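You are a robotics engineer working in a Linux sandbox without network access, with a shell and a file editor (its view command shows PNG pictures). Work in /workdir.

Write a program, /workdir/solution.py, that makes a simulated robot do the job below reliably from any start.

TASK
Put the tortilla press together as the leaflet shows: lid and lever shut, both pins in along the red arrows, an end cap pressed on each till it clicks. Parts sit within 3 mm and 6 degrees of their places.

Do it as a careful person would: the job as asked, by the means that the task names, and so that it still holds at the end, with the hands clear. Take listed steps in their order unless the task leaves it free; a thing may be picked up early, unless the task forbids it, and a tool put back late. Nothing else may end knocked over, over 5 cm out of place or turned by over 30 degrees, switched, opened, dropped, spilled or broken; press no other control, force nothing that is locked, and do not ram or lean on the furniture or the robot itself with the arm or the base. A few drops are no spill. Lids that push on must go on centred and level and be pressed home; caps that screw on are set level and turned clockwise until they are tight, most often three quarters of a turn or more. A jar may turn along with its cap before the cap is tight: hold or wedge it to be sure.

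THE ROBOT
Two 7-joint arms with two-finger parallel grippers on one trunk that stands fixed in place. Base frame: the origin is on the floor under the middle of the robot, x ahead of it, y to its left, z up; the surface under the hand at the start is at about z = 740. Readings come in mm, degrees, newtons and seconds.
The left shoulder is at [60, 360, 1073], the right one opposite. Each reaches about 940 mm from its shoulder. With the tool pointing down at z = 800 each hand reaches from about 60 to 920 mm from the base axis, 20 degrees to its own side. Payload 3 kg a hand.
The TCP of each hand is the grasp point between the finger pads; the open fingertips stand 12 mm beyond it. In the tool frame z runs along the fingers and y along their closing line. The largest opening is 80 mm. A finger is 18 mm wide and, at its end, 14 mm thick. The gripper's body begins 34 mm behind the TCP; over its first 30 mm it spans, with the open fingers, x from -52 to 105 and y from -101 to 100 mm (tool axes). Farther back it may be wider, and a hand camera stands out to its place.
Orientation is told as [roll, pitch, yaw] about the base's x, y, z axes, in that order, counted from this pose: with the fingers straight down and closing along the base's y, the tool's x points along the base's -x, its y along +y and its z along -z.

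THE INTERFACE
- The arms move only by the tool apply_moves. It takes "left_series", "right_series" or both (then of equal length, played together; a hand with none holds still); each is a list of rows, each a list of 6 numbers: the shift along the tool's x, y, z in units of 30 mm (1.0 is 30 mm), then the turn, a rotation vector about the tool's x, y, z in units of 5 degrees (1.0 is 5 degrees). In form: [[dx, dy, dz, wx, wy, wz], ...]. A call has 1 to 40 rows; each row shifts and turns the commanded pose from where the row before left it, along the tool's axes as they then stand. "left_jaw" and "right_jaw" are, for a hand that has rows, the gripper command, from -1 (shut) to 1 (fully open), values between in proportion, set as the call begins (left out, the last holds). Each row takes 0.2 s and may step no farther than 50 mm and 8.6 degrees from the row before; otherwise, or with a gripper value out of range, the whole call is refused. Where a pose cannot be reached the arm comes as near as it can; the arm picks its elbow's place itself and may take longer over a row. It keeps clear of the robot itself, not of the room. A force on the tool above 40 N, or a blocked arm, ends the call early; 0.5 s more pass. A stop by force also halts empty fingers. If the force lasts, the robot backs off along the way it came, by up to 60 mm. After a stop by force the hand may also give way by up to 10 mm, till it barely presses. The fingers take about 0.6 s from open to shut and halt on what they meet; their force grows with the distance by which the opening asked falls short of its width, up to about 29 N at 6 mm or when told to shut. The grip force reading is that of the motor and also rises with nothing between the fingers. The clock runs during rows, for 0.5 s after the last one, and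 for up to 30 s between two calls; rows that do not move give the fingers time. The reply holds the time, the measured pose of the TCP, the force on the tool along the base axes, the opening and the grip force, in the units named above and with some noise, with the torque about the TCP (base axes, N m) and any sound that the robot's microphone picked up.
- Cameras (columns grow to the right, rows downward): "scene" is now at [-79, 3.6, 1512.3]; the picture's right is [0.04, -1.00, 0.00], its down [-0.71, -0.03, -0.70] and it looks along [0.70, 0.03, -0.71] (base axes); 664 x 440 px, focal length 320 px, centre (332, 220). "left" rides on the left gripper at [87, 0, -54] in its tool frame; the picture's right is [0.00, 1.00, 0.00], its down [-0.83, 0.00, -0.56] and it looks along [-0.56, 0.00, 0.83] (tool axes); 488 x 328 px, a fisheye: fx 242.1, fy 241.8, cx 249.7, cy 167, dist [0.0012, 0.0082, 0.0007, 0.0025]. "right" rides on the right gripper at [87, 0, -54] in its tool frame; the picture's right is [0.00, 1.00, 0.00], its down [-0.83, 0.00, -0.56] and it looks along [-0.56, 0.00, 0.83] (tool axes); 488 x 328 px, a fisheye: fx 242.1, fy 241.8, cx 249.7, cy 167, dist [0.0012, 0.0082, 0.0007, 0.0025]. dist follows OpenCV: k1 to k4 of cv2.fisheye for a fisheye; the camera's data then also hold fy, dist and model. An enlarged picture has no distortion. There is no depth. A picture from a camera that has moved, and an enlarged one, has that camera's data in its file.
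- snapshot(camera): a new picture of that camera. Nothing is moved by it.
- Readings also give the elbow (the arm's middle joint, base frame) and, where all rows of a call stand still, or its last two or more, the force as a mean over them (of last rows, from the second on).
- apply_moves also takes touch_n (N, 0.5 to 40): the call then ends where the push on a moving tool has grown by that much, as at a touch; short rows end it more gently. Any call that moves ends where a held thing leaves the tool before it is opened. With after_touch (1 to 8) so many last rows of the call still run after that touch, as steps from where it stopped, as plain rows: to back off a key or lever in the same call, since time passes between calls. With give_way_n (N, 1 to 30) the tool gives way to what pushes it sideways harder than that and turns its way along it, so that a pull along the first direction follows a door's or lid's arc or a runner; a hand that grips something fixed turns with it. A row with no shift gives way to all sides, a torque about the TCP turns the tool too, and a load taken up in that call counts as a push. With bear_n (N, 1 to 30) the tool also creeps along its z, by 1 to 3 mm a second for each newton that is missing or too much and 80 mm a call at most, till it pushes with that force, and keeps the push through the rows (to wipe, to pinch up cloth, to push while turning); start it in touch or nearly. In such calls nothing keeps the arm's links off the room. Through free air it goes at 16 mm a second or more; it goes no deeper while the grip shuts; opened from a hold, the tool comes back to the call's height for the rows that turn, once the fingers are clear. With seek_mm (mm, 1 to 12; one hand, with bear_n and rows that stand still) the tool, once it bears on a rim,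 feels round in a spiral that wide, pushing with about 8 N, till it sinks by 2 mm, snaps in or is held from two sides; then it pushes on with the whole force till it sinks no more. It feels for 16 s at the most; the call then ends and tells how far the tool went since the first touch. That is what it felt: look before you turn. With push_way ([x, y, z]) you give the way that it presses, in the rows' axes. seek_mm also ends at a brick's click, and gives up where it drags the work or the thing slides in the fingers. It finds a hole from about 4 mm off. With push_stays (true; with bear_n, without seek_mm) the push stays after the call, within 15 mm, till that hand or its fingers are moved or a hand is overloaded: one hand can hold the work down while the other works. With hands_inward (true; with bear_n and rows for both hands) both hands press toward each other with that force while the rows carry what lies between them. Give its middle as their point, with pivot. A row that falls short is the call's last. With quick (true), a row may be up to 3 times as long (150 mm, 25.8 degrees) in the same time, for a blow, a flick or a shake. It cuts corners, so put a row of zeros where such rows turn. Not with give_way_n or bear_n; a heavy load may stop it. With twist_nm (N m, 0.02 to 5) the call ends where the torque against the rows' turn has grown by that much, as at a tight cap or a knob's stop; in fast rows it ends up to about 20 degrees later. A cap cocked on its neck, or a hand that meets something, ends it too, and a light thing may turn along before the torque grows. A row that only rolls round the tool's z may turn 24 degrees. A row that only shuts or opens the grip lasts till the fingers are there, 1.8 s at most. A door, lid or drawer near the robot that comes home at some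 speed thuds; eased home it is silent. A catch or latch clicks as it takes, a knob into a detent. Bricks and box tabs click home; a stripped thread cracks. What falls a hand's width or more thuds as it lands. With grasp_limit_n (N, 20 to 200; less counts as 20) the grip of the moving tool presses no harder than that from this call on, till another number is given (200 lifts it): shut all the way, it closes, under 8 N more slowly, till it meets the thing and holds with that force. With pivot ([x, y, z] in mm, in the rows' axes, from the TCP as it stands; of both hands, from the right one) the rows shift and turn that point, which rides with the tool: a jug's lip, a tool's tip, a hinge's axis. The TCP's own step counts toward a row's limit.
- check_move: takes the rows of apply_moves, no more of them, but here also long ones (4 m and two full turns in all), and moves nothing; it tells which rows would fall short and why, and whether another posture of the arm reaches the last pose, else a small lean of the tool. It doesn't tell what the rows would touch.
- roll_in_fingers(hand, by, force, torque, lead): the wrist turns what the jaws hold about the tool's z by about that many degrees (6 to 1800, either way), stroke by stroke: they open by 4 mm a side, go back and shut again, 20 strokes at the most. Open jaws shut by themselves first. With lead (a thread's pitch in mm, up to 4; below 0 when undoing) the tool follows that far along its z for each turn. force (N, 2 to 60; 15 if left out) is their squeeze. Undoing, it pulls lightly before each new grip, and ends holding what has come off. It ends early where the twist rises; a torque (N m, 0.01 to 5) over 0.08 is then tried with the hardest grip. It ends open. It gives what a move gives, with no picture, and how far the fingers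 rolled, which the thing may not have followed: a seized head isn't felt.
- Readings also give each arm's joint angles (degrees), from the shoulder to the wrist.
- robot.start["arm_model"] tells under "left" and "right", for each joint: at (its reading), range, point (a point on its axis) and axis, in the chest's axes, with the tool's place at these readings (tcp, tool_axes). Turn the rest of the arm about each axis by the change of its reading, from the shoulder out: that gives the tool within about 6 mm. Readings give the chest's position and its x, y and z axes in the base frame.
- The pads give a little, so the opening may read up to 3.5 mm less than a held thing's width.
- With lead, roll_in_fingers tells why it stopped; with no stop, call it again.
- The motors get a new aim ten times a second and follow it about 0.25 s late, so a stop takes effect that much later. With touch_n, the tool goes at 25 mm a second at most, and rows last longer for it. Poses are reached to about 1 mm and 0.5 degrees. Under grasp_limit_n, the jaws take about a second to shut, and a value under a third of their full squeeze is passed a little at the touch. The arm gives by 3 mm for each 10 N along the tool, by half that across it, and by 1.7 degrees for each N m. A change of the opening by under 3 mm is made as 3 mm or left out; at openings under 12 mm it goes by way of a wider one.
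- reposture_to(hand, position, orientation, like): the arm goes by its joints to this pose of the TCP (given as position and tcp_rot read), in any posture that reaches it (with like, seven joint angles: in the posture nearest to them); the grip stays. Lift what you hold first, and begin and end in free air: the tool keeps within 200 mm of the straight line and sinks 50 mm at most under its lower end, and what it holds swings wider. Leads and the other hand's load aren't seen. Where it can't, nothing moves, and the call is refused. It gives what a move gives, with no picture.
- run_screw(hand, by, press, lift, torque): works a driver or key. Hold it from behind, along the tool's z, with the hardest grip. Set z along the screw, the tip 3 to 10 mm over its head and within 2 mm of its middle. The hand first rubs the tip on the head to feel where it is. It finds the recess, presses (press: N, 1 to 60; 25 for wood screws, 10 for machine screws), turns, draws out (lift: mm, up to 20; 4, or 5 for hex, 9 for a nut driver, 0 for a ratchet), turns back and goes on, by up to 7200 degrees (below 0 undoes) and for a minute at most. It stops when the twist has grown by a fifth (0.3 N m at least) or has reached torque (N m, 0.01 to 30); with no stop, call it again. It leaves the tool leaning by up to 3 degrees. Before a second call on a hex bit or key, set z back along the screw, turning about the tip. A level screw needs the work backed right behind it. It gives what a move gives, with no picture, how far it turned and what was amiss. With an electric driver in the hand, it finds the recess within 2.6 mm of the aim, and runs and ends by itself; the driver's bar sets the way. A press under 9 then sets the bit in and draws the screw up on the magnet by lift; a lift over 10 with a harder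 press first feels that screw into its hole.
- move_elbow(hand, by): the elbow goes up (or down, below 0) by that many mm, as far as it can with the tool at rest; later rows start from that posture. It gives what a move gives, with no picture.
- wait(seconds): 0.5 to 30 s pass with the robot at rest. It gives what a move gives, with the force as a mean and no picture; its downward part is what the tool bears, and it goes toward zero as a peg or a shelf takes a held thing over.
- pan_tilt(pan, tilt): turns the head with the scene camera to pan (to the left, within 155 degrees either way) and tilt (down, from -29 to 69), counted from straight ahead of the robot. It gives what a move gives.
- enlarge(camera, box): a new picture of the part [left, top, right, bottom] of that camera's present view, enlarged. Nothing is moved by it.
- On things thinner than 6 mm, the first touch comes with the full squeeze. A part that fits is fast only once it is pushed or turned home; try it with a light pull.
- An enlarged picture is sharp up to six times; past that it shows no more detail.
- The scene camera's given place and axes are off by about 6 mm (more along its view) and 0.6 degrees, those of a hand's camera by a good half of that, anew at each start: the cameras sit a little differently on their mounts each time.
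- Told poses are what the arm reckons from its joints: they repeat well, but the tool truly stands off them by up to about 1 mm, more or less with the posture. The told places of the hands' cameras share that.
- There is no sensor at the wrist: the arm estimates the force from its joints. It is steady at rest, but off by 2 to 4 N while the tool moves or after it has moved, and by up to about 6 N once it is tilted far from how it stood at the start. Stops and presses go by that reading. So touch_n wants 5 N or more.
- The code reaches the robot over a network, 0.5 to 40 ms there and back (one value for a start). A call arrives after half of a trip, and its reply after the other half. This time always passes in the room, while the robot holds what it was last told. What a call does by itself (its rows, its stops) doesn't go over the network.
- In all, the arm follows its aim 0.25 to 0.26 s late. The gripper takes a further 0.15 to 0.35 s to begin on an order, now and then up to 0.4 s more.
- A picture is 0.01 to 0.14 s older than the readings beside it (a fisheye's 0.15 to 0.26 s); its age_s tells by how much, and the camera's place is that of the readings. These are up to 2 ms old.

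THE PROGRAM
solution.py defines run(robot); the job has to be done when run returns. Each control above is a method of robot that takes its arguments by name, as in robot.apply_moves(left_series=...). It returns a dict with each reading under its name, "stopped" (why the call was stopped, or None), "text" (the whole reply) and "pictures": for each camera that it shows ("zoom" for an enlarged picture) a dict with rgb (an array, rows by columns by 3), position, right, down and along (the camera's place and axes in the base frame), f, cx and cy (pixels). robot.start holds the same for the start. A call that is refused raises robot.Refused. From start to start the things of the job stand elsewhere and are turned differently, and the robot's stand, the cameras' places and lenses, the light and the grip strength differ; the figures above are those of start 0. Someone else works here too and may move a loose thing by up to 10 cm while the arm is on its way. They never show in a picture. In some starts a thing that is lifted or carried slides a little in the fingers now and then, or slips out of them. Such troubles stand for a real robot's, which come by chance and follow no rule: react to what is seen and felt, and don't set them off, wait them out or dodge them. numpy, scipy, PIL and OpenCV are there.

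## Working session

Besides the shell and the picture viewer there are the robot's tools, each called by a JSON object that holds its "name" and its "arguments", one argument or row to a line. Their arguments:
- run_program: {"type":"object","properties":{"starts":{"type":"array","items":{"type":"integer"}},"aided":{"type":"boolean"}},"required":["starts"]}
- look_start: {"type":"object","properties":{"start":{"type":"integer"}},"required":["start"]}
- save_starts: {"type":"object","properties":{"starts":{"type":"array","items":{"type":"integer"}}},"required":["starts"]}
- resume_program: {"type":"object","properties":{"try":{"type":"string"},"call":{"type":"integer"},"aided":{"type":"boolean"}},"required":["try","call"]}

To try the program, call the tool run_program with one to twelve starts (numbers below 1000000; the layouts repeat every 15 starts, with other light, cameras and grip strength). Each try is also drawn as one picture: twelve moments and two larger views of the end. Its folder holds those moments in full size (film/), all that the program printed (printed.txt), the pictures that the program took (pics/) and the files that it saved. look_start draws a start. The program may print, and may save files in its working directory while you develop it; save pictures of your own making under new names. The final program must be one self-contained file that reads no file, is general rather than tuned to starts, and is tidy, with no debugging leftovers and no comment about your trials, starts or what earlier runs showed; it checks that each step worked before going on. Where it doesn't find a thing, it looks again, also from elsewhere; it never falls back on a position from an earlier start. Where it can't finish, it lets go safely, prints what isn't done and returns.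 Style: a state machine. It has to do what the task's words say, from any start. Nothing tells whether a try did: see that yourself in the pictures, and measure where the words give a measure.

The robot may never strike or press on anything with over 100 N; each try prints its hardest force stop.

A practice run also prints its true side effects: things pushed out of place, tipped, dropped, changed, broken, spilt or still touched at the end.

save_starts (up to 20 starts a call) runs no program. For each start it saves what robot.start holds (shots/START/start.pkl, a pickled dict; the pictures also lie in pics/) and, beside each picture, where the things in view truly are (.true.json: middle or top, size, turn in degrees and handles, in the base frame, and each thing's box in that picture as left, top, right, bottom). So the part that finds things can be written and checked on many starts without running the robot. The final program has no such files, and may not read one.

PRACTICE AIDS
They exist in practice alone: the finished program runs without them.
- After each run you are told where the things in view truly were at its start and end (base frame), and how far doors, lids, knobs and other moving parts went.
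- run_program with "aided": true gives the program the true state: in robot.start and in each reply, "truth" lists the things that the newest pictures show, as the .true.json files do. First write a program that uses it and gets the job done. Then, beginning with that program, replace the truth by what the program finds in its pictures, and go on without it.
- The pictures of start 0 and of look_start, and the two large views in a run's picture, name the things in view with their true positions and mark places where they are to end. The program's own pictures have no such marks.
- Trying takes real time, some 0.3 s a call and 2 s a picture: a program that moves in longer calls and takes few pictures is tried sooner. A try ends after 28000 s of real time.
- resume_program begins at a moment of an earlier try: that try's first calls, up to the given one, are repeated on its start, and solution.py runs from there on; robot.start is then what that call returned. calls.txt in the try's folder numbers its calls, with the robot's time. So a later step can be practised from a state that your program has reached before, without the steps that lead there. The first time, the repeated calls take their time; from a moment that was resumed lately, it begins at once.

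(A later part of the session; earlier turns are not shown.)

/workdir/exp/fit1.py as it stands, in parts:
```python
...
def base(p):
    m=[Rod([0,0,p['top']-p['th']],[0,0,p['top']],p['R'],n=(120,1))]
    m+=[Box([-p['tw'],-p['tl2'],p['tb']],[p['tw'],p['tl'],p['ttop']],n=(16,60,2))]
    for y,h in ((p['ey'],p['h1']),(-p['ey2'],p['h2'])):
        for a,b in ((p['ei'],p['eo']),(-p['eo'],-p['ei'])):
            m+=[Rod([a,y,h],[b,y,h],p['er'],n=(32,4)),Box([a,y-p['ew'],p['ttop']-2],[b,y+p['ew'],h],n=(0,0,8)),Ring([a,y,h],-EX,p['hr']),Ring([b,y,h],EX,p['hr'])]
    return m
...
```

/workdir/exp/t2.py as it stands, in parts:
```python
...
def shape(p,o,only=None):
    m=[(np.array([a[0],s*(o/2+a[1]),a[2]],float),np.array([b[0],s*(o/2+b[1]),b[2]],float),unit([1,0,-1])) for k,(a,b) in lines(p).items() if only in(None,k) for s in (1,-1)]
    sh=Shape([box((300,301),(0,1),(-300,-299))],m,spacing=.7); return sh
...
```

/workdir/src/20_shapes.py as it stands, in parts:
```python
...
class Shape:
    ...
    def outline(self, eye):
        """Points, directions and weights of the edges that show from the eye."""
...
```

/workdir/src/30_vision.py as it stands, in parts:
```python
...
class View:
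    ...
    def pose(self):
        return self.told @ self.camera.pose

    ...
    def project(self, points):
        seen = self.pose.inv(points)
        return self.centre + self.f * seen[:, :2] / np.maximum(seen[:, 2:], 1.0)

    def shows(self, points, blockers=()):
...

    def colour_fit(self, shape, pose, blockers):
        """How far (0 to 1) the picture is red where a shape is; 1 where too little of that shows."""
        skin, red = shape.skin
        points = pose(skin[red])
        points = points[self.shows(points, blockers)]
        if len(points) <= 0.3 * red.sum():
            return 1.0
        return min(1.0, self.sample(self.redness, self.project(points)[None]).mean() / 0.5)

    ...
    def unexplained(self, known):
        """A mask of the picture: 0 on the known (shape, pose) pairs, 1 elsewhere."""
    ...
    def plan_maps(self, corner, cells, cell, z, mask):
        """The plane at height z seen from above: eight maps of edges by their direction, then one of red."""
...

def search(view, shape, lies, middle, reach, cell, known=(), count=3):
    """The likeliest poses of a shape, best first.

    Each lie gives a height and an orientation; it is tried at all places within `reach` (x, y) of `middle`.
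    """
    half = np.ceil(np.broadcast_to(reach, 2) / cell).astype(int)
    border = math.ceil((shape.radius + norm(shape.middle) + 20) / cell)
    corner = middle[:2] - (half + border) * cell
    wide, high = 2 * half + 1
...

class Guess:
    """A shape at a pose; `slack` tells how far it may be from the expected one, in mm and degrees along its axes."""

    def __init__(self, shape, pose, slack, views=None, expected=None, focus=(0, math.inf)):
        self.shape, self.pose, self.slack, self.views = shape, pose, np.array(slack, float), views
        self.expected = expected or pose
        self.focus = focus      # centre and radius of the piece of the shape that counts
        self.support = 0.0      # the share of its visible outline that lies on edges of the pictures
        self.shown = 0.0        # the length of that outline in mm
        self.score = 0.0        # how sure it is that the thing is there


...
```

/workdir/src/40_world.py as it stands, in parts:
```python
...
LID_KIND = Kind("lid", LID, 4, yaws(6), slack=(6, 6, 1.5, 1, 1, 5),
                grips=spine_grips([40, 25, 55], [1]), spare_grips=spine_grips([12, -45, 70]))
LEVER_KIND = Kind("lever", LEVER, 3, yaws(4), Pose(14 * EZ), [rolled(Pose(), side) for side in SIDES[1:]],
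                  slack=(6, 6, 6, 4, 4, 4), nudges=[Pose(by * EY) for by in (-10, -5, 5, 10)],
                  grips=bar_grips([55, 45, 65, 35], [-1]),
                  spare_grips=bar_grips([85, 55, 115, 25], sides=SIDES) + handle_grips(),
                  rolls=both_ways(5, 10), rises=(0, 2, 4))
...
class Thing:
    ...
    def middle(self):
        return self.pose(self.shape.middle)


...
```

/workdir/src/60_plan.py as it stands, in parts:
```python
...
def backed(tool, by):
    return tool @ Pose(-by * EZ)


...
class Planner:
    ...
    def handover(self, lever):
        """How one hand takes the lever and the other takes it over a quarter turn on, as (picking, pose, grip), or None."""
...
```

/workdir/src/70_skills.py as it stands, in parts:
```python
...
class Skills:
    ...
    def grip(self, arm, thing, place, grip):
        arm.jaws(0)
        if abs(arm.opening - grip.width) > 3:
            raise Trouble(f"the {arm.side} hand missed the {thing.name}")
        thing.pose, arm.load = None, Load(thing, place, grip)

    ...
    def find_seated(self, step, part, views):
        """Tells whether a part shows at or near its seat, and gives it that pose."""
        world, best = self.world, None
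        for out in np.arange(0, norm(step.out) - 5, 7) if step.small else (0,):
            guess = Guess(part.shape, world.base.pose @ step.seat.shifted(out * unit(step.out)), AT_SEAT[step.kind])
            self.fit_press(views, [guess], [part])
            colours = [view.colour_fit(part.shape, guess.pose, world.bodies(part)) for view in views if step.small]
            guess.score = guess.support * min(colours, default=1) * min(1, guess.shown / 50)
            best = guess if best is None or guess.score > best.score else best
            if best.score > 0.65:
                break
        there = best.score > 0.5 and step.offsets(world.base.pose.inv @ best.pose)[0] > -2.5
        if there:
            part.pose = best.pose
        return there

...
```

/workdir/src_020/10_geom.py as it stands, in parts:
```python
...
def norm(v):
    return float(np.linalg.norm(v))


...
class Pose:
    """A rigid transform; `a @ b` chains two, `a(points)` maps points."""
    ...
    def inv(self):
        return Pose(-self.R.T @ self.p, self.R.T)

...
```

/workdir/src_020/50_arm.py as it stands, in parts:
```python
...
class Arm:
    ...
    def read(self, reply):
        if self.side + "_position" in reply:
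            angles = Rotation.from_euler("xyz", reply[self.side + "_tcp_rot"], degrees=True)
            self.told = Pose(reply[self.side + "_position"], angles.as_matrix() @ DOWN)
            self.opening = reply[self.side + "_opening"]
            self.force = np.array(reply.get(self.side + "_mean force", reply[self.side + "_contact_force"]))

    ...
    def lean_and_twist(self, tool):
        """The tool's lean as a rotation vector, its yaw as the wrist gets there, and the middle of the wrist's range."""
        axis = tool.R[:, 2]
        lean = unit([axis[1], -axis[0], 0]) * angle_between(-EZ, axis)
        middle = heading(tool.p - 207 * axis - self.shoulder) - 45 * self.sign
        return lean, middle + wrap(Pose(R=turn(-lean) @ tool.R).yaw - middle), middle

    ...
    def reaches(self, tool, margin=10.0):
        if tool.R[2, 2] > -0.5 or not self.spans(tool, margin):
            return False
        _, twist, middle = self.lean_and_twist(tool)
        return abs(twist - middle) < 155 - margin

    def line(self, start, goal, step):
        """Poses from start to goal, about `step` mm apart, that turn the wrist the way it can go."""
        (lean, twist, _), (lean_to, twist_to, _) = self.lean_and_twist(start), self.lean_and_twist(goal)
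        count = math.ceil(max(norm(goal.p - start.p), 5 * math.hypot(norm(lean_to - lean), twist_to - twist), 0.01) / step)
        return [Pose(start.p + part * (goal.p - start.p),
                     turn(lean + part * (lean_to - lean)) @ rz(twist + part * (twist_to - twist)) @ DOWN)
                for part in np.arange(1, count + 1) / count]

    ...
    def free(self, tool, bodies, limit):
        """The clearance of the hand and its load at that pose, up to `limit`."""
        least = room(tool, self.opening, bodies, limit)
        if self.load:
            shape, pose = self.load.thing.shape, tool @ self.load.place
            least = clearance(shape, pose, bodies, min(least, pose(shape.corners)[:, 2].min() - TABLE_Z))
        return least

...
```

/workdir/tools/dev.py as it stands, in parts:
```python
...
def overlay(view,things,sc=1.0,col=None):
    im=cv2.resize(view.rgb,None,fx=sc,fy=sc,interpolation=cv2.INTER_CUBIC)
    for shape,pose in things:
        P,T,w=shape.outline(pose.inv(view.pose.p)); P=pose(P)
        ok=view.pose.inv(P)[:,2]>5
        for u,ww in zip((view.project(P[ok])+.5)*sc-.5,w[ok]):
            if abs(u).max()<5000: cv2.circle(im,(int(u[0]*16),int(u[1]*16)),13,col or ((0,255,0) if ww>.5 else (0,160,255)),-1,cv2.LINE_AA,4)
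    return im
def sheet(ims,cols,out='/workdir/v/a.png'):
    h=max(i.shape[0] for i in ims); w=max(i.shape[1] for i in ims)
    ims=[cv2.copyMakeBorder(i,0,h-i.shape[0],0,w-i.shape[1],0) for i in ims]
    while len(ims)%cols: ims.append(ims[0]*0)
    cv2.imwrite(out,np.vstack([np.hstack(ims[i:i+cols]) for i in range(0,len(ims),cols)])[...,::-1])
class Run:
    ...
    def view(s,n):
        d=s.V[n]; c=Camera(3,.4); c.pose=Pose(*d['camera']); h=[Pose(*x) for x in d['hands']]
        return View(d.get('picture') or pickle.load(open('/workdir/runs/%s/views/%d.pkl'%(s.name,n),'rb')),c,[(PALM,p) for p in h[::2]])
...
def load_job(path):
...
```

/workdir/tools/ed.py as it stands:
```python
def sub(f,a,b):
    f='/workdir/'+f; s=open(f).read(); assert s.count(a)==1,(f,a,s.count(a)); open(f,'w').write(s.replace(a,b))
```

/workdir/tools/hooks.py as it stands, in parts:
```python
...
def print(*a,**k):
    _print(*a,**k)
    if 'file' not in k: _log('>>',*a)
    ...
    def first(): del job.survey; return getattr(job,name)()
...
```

```bash
cd /workdir && ls runs/025_start45/states | sort -n | tail -n 8 | tr '\n' ' '; cat > exp/t30.py <<'E'
exec(open('tools/dev.py').read())
j=load_job('025_start45/states/397_recover.pkl'); L,R=j.arms['left'],j.arms['right']
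print(L.pose,R.pose,j.part.pose,L.lean_and_twist(L.pose)[1:])
bodies=j.world.bodies()+R.hand
print([ (round(L.lean_and_twist(p)[1]-L.lean_and_twist(p)[2]),L.reaches(p,-8),round(L.free(p,bodies,30))) for p in L.line(L.pose,L.park,60)], L.free(L.pose,bodies,30))
import glob
j2=load_job(sorted(glob.glob('runs/025_start45/states/*hand_over*'))[0][5:]); pk,pose,grip=j2.planner.handover(j2.part)
g=backed(j.part.pose@grip.pose,110); print('goal',g,R.reaches(g),R.lean_and_twist(g)[1:],R.free(g,j.world.bodies()+L.hand,40), grip.pose, pk.grip.pose)
print([ (round(R.lean_and_twist(p)[1]-R.lean_and_twist(p)[2]),R.reaches(p,-8),round(R.free(p,j.world.bodies()+L.hand,40))) for p in R.line(R.pose,g,60)])
E
python3 exp/t30.py; cat > exp/t31.py <<'E'
exec(open('tools/dev.py').read())
import re
ims=[]
for s,pat in ((53,'lever slipped'),(46,'lever slipped'),(50,'lid slipped'),(43,'lever slipped')):
    r=Run('025_start%d'%s); lines=open('runs/025_start%d/log.txt'%s).read().split(pat)[1]
    call=re.search(r'CALIBRATE done \d call (\d+)',lines)[1]; n=int(re.search(r'fit v\[(\d+)',lines)[1])-1
    j=load_job('025_start%d/states/%s_calibrate.pkl'%(s,call)); v=r.view(n); print(s,n,v.size,[(t.name,t.pose) for t in j.world.loose if t.kind in (LID_KIND,LEVER_KIND)])
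    im=overlay(v,[t.body for t in j.world.loose if t.pose and t.kind in (LID_KIND,LEVER_KIND)],1.0); c=v.project(j.world.base.middle[None])[0].astype(int)
    ims.append(im[max(0,c[1]-200):c[1]+130,c[0]-300:c[0]+400])
sheet(ims,2)
E
python3 exp/t31.py
```

```text
354_calibrate.pkl 354_resume.pkl 358_fetch.pkl 358_plan.pkl 368_hand_over.pkl 397_finish.pkl 397_recover.pkl 397_survey.pkl (529.2, 7.3, 933.9 | -134.9, 0.4, 179.5) (481.7, -510.4, 1049.3 | 179.7, 0.3, -179.8) (644.2, -1.1, 926.6 | -0.0, -45.1, 89.5) (-0.6660950873035887, -68.70464849317746)
[(64, True, 20), (59, True, 30), (55, True, 30), (50, True, 30), (45, True, 30), (40, True, 30), (35, True, 30), (30, True, 30), (25, True, 30)] -0.41440359394344295
goal (588.4, -83.4, 1009.2 | -134.9, -0.0, -0.6) True (179.45211262651986, 58.85764221711439) 28.289074310326228 (0.0, 55.0, 7.0 | 180.0, 0.0, -90.0) (7.0, 115.0, 0.0 | -90.0, 0.0, 90.0)
[(-16, True, 40), (-7, True, 40), (2, True, 40), (11, True, 40), (20, True, 40), (29, True, 40), (38, True, 40), (47, True, 40), (56, True, 40), (65, True, 40), (74, True, 40), (83, True, 40), (93, True, 40), (102, True, 40), (111, True, 37), (121, True, 28)]
53 67 [1775  759] [('lever', (533.6, 114.1, 784.2 | -179.4, -1.8, 82.0))]
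46 72 [1779  715] [('lever', (564.6, 79.5, 784.6 | 178.7, -81.5, 71.3))]
50 25 [1778  730] [('lid', None), ('lever', (854.4, -279.6, 753.3 | -6.3, -1.4, 7.9))]
43 60 [1782  696] [('lever', (514.6, 94.4, 799.2 | 2.6, 16.9, -101.9))]
```

View /workdir/v/a.png

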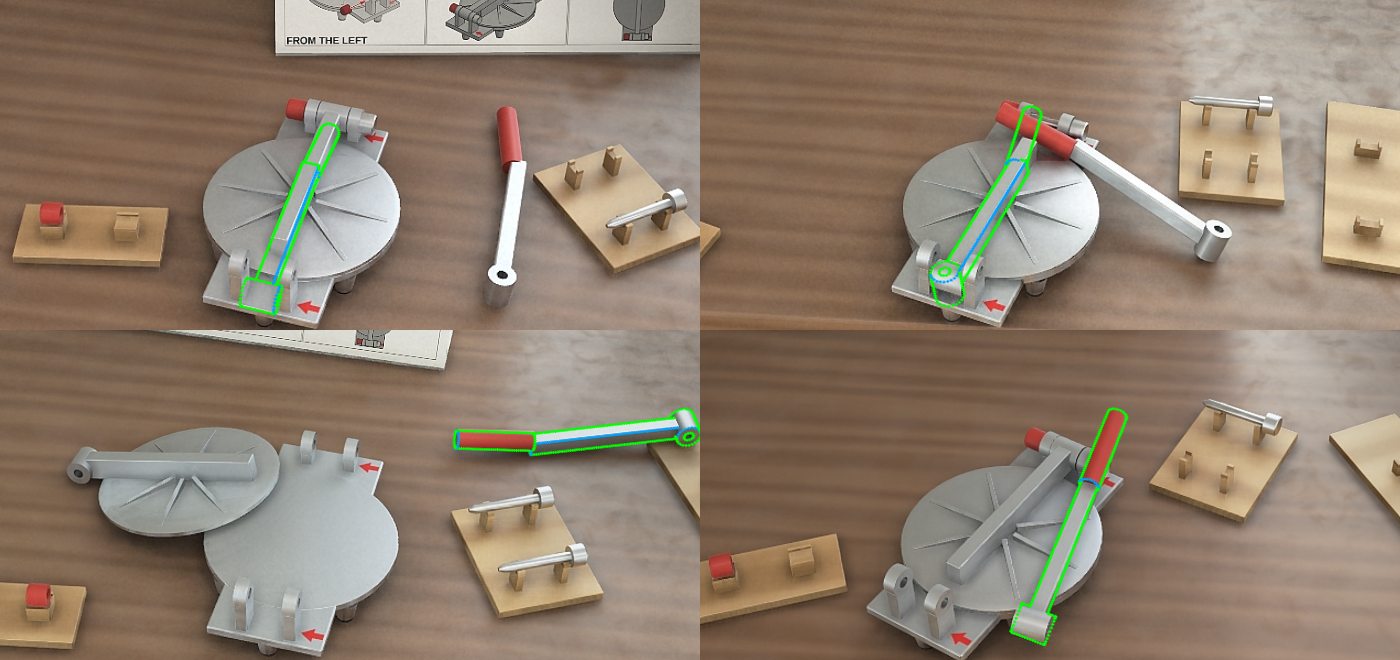

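```bash
cd /workdir && rm -rf src_025 && cp -r src src_025 && python3 - <<'E'
import sys,re; sys.path.insert(0,'tools')
from ed import sub
s=open('src/30_vision.py').read()
a=s.index('def search('); b=s.index('class Guess:')
s=s[:a]+'''def likeness(view, shape, lies, middle, half, cell, known):
    """For each lie, a map of how well the view shows the shape at the places within `half` cells of `middle`."""
    border = math.ceil((shape.radius + norm(shape.middle) + 30) / cell)
    corner = middle[:2] - (half + border) * cell
    wide, high = 2 * half + 1
    eye = view.pose.p
    mask = view.unexplained([*known, *view.hands])
    maps = functools.lru_cache(maxsize=None)(lambda z: view.plan_maps(corner, 2 * (half + border) + 1, cell, z, mask))
    skin, red = shape.skin
    reds = skin[red][np.linspace(0, red.sum() - 1, 24).astype(int)] if red.any() else skin[:0]
    for lie in lies:
        pose = Pose([*middle[:2], lie.p[2]], lie.R)
        points, ways, weights = shape.outline(pose.inv(eye))
        order = np.searchsorted(np.cumsum(weights), (np.arange(64) + 0.5) / 64 * weights.sum())
        points, ways = pose(points[order]), ways[order] @ pose.R.T
        sights = (points - eye) / (points - eye)[:, 2:]
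        ways = ways - ways[:, 2:] * sights
        kinds = np.round(np.arctan2(ways[:, 0], -ways[:, 1]) * 8 / np.pi).astype(int) % 8
        points, kinds = np.vstack([points, pose(reds)]), np.r_[kinds, np.full(len(reds), 8)]
        levels = np.round(points[:, 2] / (8 * cell)) * 8 * cell
        points = eye + (points - eye) * ((levels - eye[2]) / (points[:, 2] - eye[2]))[:, None]
        places = np.clip(np.round((points[:, :2] - middle[:2]) / cell).astype(int) + border, 0, 2 * border)
        score = np.zeros((high, wide), np.float32)
        for level, kind, (i, j) in zip(levels, kinds, places):
            score += maps(level)[kind][j:j + high, i:i + wide]
        yield score / len(kinds)


def search(views, shape, lies, middle, reach, cell, known=(), count=3):
    """The likeliest poses of a shape, best first.

    Each lie gives a height and an orientation; it is tried at all places within `reach` (x, y) of `middle`.
    """
    half = np.ceil(np.broadcast_to(reach, 2) / cell).astype(int)
    best, which = np.full(2 * half[::-1] + 1, -1, np.float32), np.zeros(2 * half[::-1] + 1, int)
    for index, scores in enumerate(zip(*(likeness(view, shape, lies, middle, half, cell, known) for view in views))):
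        score = sum(scores) / len(views)
        which[score > best] = index
        best = np.maximum(best, score)
    found = []
    apart = max(1, round(0.25 * shape.radius / cell))
    for _ in range(count):
        j, i = np.unravel_index(np.argmax(best), best.shape)
        if best[j, i] <= 0:
            break
        lie = lies[which[j, i]]
        found.append((float(best[j, i]), Pose([*(middle[:2] + ([i, j] - half) * cell), lie.p[2]], lie.R)))
        best[max(0, j - apart):j + apart + 1, max(0, i - apart):i + apart + 1] = -1
    return found


'''+s[b:]
open('src/30_vision.py','w').write(s)
sub('src/30_vision.py','''    def colour_fit(self, shape, pose, blockers):
        """How far (0 to 1) the picture is red where a shape is; 1 where too little of that shows."""
        skin, red = shape.skin
        points = pose(skin[red])
        points = points[self.shows(points, blockers)]
        if len(points) <= 0.3 * red.sum():
            return 1.0
''','''    def colour_fit(self, shape, pose, blockers, if_hidden):
        """How far (0 to 1) the picture is red where a shape is."""
        skin, red = shape.skin
        points = pose(skin[red])
        points = points[self.shows(points, blockers)]
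        if len(points) <= 0.3 * red.sum():
            return if_hidden if red.any() else 1.0
''')
sub('src/70_skills.py',"view.colour_fit(part.shape, guess.pose, world.bodies(part))","view.colour_fit(part.shape, guess.pose, world.bodies(part), 1)")
E
grep -h "at lid\|at lever" -B1 runs/024*/log.txt | grep "fit v" | awk '{print $4, int($5*20)/20}' | sort | uniq -c | tr '\n' ';'; cat > exp/t32.py <<'E'
exec(open('tools/dev.py').read())
import re
S={}
for d in sorted(glob.glob('runs/02[45]_start*')):
    r=Run(d[5:]); L=r.V[1]['last']
    for k,l in L.items(): S.setdefault(k,[]).append(max(x[0] for x in l))
for k,l in S.items(): print(k,np.percentile(l,[0,10,50,100]).round(2))
E
python3 exp/t32.py
```

```text
      1 LEVER 0.65;      2 LEVER 0.7;      8 LEVER 0.75;     19 LEVER 0.8;     21 LEVER 0.85;      2 LEVER 0.9;     11 LID 0.8;     17 LID 0.85;     11 LID 0.9;TABLE [0.48 0.49 0.55 0.63]
BASE [0.46 0.53 0.7  0.75]
LEAFLET [0.4  0.5  0.68 0.81]
LID [0.72 0.74 0.76 0.85]
LEVER [0.71 0.73 0.84 0.89]
LEVER_REST [0.58 0.63 0.71 0.82]
PIN_REST [0.55 0.59 0.64 0.7 ]
CAP_REST [0.59 0.62 0.72 0.78]
PIN [0.73 0.77 0.81 0.86]
CAP [0.76 0.77 0.8  0.85]
```

```bash
cd /workdir && wc -l src/*.py && cat src/00_head.py src/10_geom.py src/20_shapes.py
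```

```text
    10 src/00_head.py
    95 src/10_geom.py
   229 src/20_shapes.py
   284 src/30_vision.py
   285 src/40_world.py
   227 src/50_arm.py
   229 src/60_plan.py
   333 src/70_skills.py
   354 src/80_job.py
  2046 total
import copy
import functools
import itertools
import math

import cv2
import numpy as np
from scipy.spatial import ConvexHull
from scipy.spatial.transform import Rotation

# ---------------------------------------------------------------- geometry

EX, EY, EZ = np.eye(3)
DOWN = np.diag([-1.0, 1.0, -1.0])       # tool axes with the fingers straight down


def unit(v):
    v = np.asarray(v, float)
    return v / np.maximum(np.linalg.norm(v, axis=-1, keepdims=True), 1e-12)


def norm(v):
    return float(np.linalg.norm(v))


def wrap(angle):
    return (angle + 180.0) % 360.0 - 180.0


def turn(vector):
    """Rotation matrix of a rotation vector in degrees."""
    return cv2.Rodrigues(np.radians(np.asarray(vector, float)))[0]


def turn_vector(R):
    return np.degrees(Rotation.from_matrix(R).as_rotvec())


def rx(angle):
    return turn(EX * angle)


def ry(angle):
    return turn(EY * angle)


def rz(angle):
    return turn(EZ * angle)


def angle_between(a, b):
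    return math.degrees(math.acos(np.clip(unit(a) @ unit(b), -1, 1)))


def heading(v):
    return math.degrees(math.atan2(v[1], v[0]))


class Pose:
    """A rigid transform; `a @ b` chains two, `a(points)` maps points."""

    def __init__(self, p=(0, 0, 0), R=None):
        self.p = np.array(p, float)
        self.R = np.eye(3) if R is None else np.array(R, float)

    def __matmul__(self, other):
        return Pose(self.R @ other.p + self.p, self.R @ other.R)

    def __call__(self, points):
        return np.asarray(points, float) @ self.R.T + self.p

    def __repr__(self):
        angles = Rotation.from_matrix(self.R).as_euler("xyz", degrees=True)
        return "(%.1f, %.1f, %.1f | %.1f, %.1f, %.1f)" % (*self.p, *angles)

    @property
    def inv(self):
        return Pose(-self.R.T @ self.p, self.R.T)

    @property
    def yaw(self):
        return heading(self.R[:, 1]) - 90.0

    def shifted(self, by):
        return Pose(self.p + by, self.R)

    def nudged(self, step):
        """Shifted by step[:3] (mm) and turned about its origin by step[3:] (degrees), in the outer axes."""
        return Pose(self.p + step[:3], turn(step[3:]) @ self.R)

    def gap(self, other):
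        """Distance (mm) and angle (degrees) to another pose."""
        return norm(other.p - self.p), norm(turn_vector(self.R.T @ other.R))

    def toward(self, other, part):
        return Pose(self.p + part * (other.p - self.p), self.R @ turn(part * turn_vector(self.R.T @ other.R)))


def frame_along(z, x_hint=EX):
    """Axes with the given z, and x as near to the hint as can be."""
    z = unit(z)
    if abs(z @ unit(x_hint)) > 0.99:
        x_hint = EY if abs(z[1]) < 0.7 else EZ
    y = unit(np.cross(z, x_hint))
    return np.column_stack([np.cross(y, z), y, z])


# ---------------------------------------------------------------- shapes

def spread(a, b, spacing):
    """Points along a line, about `spacing` apart."""
    count = max(1, round(norm(b - a) / spacing))
    return a + ((np.arange(count) + 0.5) / count)[:, None] * (b - a)


def thinned(points, spacing):
    """Indices of one point per cube of that size."""
    return np.unique(np.floor(points / spacing).astype(int), axis=0, return_index=True)[1]


def circle(centre, axis, radius, sides=24):
    angles = np.arange(sides) * 2 * np.pi / sides
    return centre + radius * np.column_stack([np.cos(angles), np.sin(angles)]) @ frame_along(axis)[:, :2].T


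class Solid:
    """The convex hull of some corners."""

    def __init__(self, corners, red=False):
        self.corners = np.array(corners, float)
        self.red = red
        self.hull = ConvexHull(self.corners)
        self.planes = np.unique(self.hull.equations.round(6) + 0.0, axis=0)

    def edges(self):
        """Both ends of each edge, with the normals of the two faces that meet there."""
        faces, normals = self.hull.simplices, self.hull.equations[:, :3]
        for i, neighbours in enumerate(self.hull.neighbors):
            for k, j in enumerate(neighbours):
                if i < j and normals[i] @ normals[j] < 0.99999:
                    a, b = self.corners[np.delete(faces[i], k)]
                    yield a, b, normals[i], normals[j]

    def skin(self, spacing):
        triangles = self.corners[self.hull.simplices]
        sides = triangles[:, 1:] - triangles[:, :1]
        areas = np.linalg.norm(np.cross(sides[:, 0], sides[:, 1]), axis=1) / 2
        chosen = np.repeat(triangles, np.ceil(4 * areas / spacing ** 2).astype(int), axis=0)
        shares = np.random.default_rng(0).dirichlet(np.ones(3), len(chosen))
        return np.vstack([self.corners, np.einsum("nk,nkj->nj", shares, chosen)])


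def box(xs, ys, zs):
    return Solid(list(itertools.product(xs, ys, zs)))


def rod(start, axis, profile, red=False, sides=24):
    """A round piece; the profile lists (distance along the axis, radius)."""
    axis = unit(axis)
    return Solid(np.vstack([circle(start + far * axis, axis, radius, sides) for far, radius in profile]), red)


def mark(corners, normal):
    """A closed line that shows on a flat face."""
    corners = np.array(corners, float)
    return [(a, b, normal) for a, b in zip(corners, np.roll(corners, 1, axis=0))]


def bore(centre, normal, radius=4.4):
    return mark(circle(np.array(centre, float), normal, radius, 12), normal)


class Shape:
    """A thing made of convex solids: tells its outline, what it hides and how far points are from it."""

    CREASE = 0.3        # weight of an edge between two visible faces, against 1 for a silhouette

    def __init__(self, solids, marks=(), spacing=3.0):
        self.solids, self.marks, self.spacing = solids, marks, spacing
        self.planes = np.vstack([solid.planes for solid in solids])
        self.firsts = np.cumsum([0] + [len(solid.planes) for solid in solids[:-1]])
        self.corners = np.vstack([solid.corners for solid in solids])
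        self.low, self.high = self.corners.min(0), self.corners.max(0)
        self.middle = (self.low + self.high) / 2
        self.radius = np.linalg.norm(self.corners - self.middle, axis=1).max()

    def joined(self, other, pose):
        """This shape with another one fixed to it at a pose."""
        solids = [Solid(pose(solid.corners), solid.red) for solid in other.solids]
        marks = [(pose(a), pose(b), pose.R @ normal) for a, b, normal in other.marks]
        return Shape(self.solids + solids, [*self.marks, *marks], min(self.spacing, 2.0))

    def distances(self, points):
        """For each point and solid a lower bound of the distance, below zero inside."""
        return np.maximum.reduceat(points @ self.planes[:, :3].T + self.planes[:, 3], self.firsts, axis=1)

    def hides(self, points, eye):
        room = -(points @ self.planes[:, :3].T + self.planes[:, 3] + 0.25)
        rate = (eye - points) @ self.planes[:, :3].T
        part = room / np.where(np.abs(rate) < 1e-9, 1e-9, rate)
        enters = np.maximum.reduceat(np.where(rate <= -1e-9, part, 0), self.firsts, axis=1)
        leaves = np.minimum.reduceat(np.where(rate > -1e-9, part, 1), self.firsts, axis=1)
        return ((np.maximum(enters, 0) < leaves) & (leaves < 1)).any(1)

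    def skin(self):
        """Points on the surface, and which of them are red."""
        parts = [solid.skin(1.5 * self.spacing) for solid in self.solids]
        points = np.vstack(parts)
        red = np.repeat([solid.red for solid in self.solids], [len(part) for part in parts])
        depths = [self.distances(batch).min(1) for batch in np.array_split(points, 1 + len(points) // 500)]
        outer = np.flatnonzero(np.concatenate(depths) > -0.2)
        keep = outer[thinned(points[outer], 1.5 * self.spacing)]
        return points[keep], red[keep]

    def edges(self):
        """Rows of point, direction, two face normals, and the weight when both faces show."""
        rows = [np.r_[p, unit(b - a), n, n, 1.0] for a, b, n in self.marks for p in spread(a, b, self.spacing)]
        for k, solid in enumerate(self.solids):
            for a, b, n, m in solid.edges():
                points = spread(a, b, self.spacing)
                sharp = n @ m < 0.8
                over_n, over_m, outside = (
                    (np.delete(self.distances(points + 0.8 * unit(way)), k, axis=1) < 0).any(1)
                    for way in (n - m, m - n, n + m))
                for p, on_n, on_m, out in zip(points, over_n, over_m, outside):
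                    if not (on_n or on_m or out):
                        rows.append(np.r_[p, unit(b - a), n, m, self.CREASE * sharp])
                    elif sharp and out and on_n != on_m:
                        face = m if on_n else n
                        rows.append(np.r_[p, unit(b - a), face, face, self.CREASE])
        return np.array(rows)

    def outline(self, eye):
        """Points, directions and weights of the edges that show from the eye."""
        rows = self.edges
        sight = eye - rows[:, :3]
        first, second = (sight * rows[:, 6:9]).sum(1) > 0, (sight * rows[:, 9:12]).sum(1) > 0
        weights = np.where(first & second, rows[:, 12], first | second)
        shown = np.flatnonzero(weights > 0)
        shown = shown[~self.hides(rows[shown, :3], eye)]
        return rows[shown, :3], rows[shown, 3:6], weights[shown]


# The press. Base: origin on the table under the disc, y toward the low ears, red arrows on the +x side.
# Lid: origin under its disc, y toward its knuckle. Lever: origin in its knuckle, y toward the handle.
# Pin: origin in its head, y toward the tip. Cap: origin in its middle, y toward its mouth.

LOW_BORE = np.array([0.0, 98.0, 43.0])
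TALL_BORE = np.array([0.0, -100.4, 61.0])
EAR_OUT = 24.0
PLATE_TOP = 28.0
PIN_TIP = 67.0
FEET = np.array([[-48, -48, 0], [48, -48, 0], [-48, 48, 0], [48, 48, 0], [0, -100, 0]], float)
HANDLE_START = np.array([0.0, 140.5, 3.0])
HANDLE_WAY = unit([0.0, 70.2, 14.0])


def knuckle(centre):
    return rod(centre, EX, [(-13, 11), (13, 11)]), bore(centre + 13 * EX, EX) + bore(centre - 13 * EX, -EX)


def base_shape():
    solids = [rod(0 * EZ, EZ, [(21, 80), (PLATE_TOP, 80)], sides=96), box((-46, 46), (-113, 111), (20.5, 27.3))]
    solids += [rod(foot, EZ, [(0, 8), (21, 10)], sides=12) for foot in FEET]
    marks = []
    for hole in (LOW_BORE, TALL_BORE):
        for side in (EX, -EX):
            solids += [rod(hole, side, [(14, 11), (EAR_OUT, 11)]),
                       box((14 * side[0], EAR_OUT * side[0]), (hole[1] - 9.3, hole[1] + 9.3), (27.3, hole[2]))]
            marks += bore(hole + 14 * side, -side) + bore(hole + EAR_OUT * side, side)
        arrow = [(27, 0), (36, 6), (36, 2), (45, 2), (45, -2), (36, -2), (36, -6)]
        marks += mark([(x, hole[1] + y, 27.4) for x, y in arrow], EZ)
    return Shape(solids, marks)


def lid_shape():
    hinge, marks = knuckle(LOW_BORE - PLATE_TOP * EZ)
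    disc = rod(0 * EZ, EZ, [(0, 80), (4, 80)], sides=96)
    return Shape([disc, box((-6.6, 6.6), (-62, 91), (4, 25.7)), hinge], marks)


def lever_shape():
    hinge, marks = knuckle(np.zeros(3))
    handle = rod(HANDLE_START, HANDLE_WAY, [(0, 8.2), (71.6, 8.2)], red=True)
    return Shape([hinge, box((-6.8, 6.8), (8, 143), (-6.8, 6.8)), handle], marks, spacing=2.0)


def rest_shape(width, length, posts):
    return Shape([box((-width / 2, width / 2), (-length / 2, length / 2), (0, 8))] + posts)


@functools.lru_cache(maxsize=None)
def fingers_shape(opening):
    """The fingers in tool axes, at an opening in mm."""
    solids = []
    for side in (1, -1):
        solids.append(box((-9, 9), (side * opening / 2, side * (opening / 2 + 14.5)), (-6, 12)))
        solids.append(Solid([(x, side * (opening / 2 + y), z) for x in (-10.5, 10.5)
                             for y, z in ((10, -6), (15, -6), (27, -24), (27, -36), (14, -36))]))
    return Shape(solids)


def pads_shape(opening):
    """The lines of the finger pads that a hand's camera sees, and by which it is calibrated."""
    lines = [((8, 1, 10.15), (8, 13, 10.15)), ((9, 9.8, -5), (9, 9.8, 8)), ((9, 14.75, -4), (9, 14.75, 8)),
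             ((8, 8.5, -6), (-8, 8.5, -6)), ((-8.9, 0.5, -6), (-8.9, 7.5, -6)), ((9, 0.5, -6), (9, 9.5, -6)),
             ((9, 0, -6), (3.5, 0, -6))]
    marks = [(*((np.array(line) + (opening / 2 - 0.2) * EY) * [1, side, 1]), unit([1, 0, -1]))
             for line in lines for side in (1, -1)]
    return Shape([box((-1, 1), (-1, 1), (-201, -199))], marks, spacing=0.7)


PALM = Shape([Solid([(x * wide, y * long, z) for x in (-1, 1) for y in (-1, 1)
                     for wide, long, z in ((18, 96, -34), (22, 101, -42), (30, 101, -112))]),
              box((-53, -22), (-16, 16), (-87, -43)),
              Solid([(x, y, z) for y in (-14, 14) for x, z in ((97, -46), (111, -66), (90, -80), (76, -61))]),
              rod(np.array([84.0, 0, -70]), [-54, 0, -26], [(0, 6), (60, 6)], sides=4),
              rod(-122 * EZ, EY, [(40, 10), (101, 10)], sides=4),
              rod(-130 * EZ, -EX - EY, [(40, 26), (88, 20)], sides=6),
              rod(0 * EZ, -EZ, [(108, 46), (260, 46)], sides=8)], spacing=4.0)
BASE = base_shape()
LID = lid_shape()
LEVER = lever_shape()
PIN = Shape([rod(0 * EY, EY, [(-6, 8), (-5, 9), (6, 9)]), rod(0 * EY, EY, [(6, 4), (60, 4), (PIN_TIP, 1.5)])],
            spacing=1.5)
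CAP = Shape([rod(0 * EY, EY, [(-8, 7.5), (-6.5, 9), (8, 9)], red=True)], bore(8 * EY, EY, 5.9), spacing=1.5)
PLAIN_CAP = Shape(CAP.solids, spacing=1.5)
PIN_REST = rest_shape(120, 90, [box((x - 7, x + 7), (y - 3, y + 3), (8, 29)) for x in (-35, 35) for y in (-18, 22)])
CAP_REST = rest_shape(120, 60, [box((x - 9.5, x + 9.5), (-9.5, 9.5), (8, 22)) for x in (-30, 30)])
LEVER_REST = rest_shape(70, 200, [box((-11, 11), (y - 3.5, y + 3.5), (8, 22)) for y in (-15, 65)])
LEAFLET = Shape([Solid([(x, y, z) for y in (-210, 210) for x, z in ((-96, 0), (96, 0), (0, 265))])], spacing=10.0)
TABLE = Shape([box((0, 1), (-600, 600), (-30, 0))], [(y * EY, y * EY + 500 * EX, EZ) for y in (-600, 600)], spacing=15.0)
```

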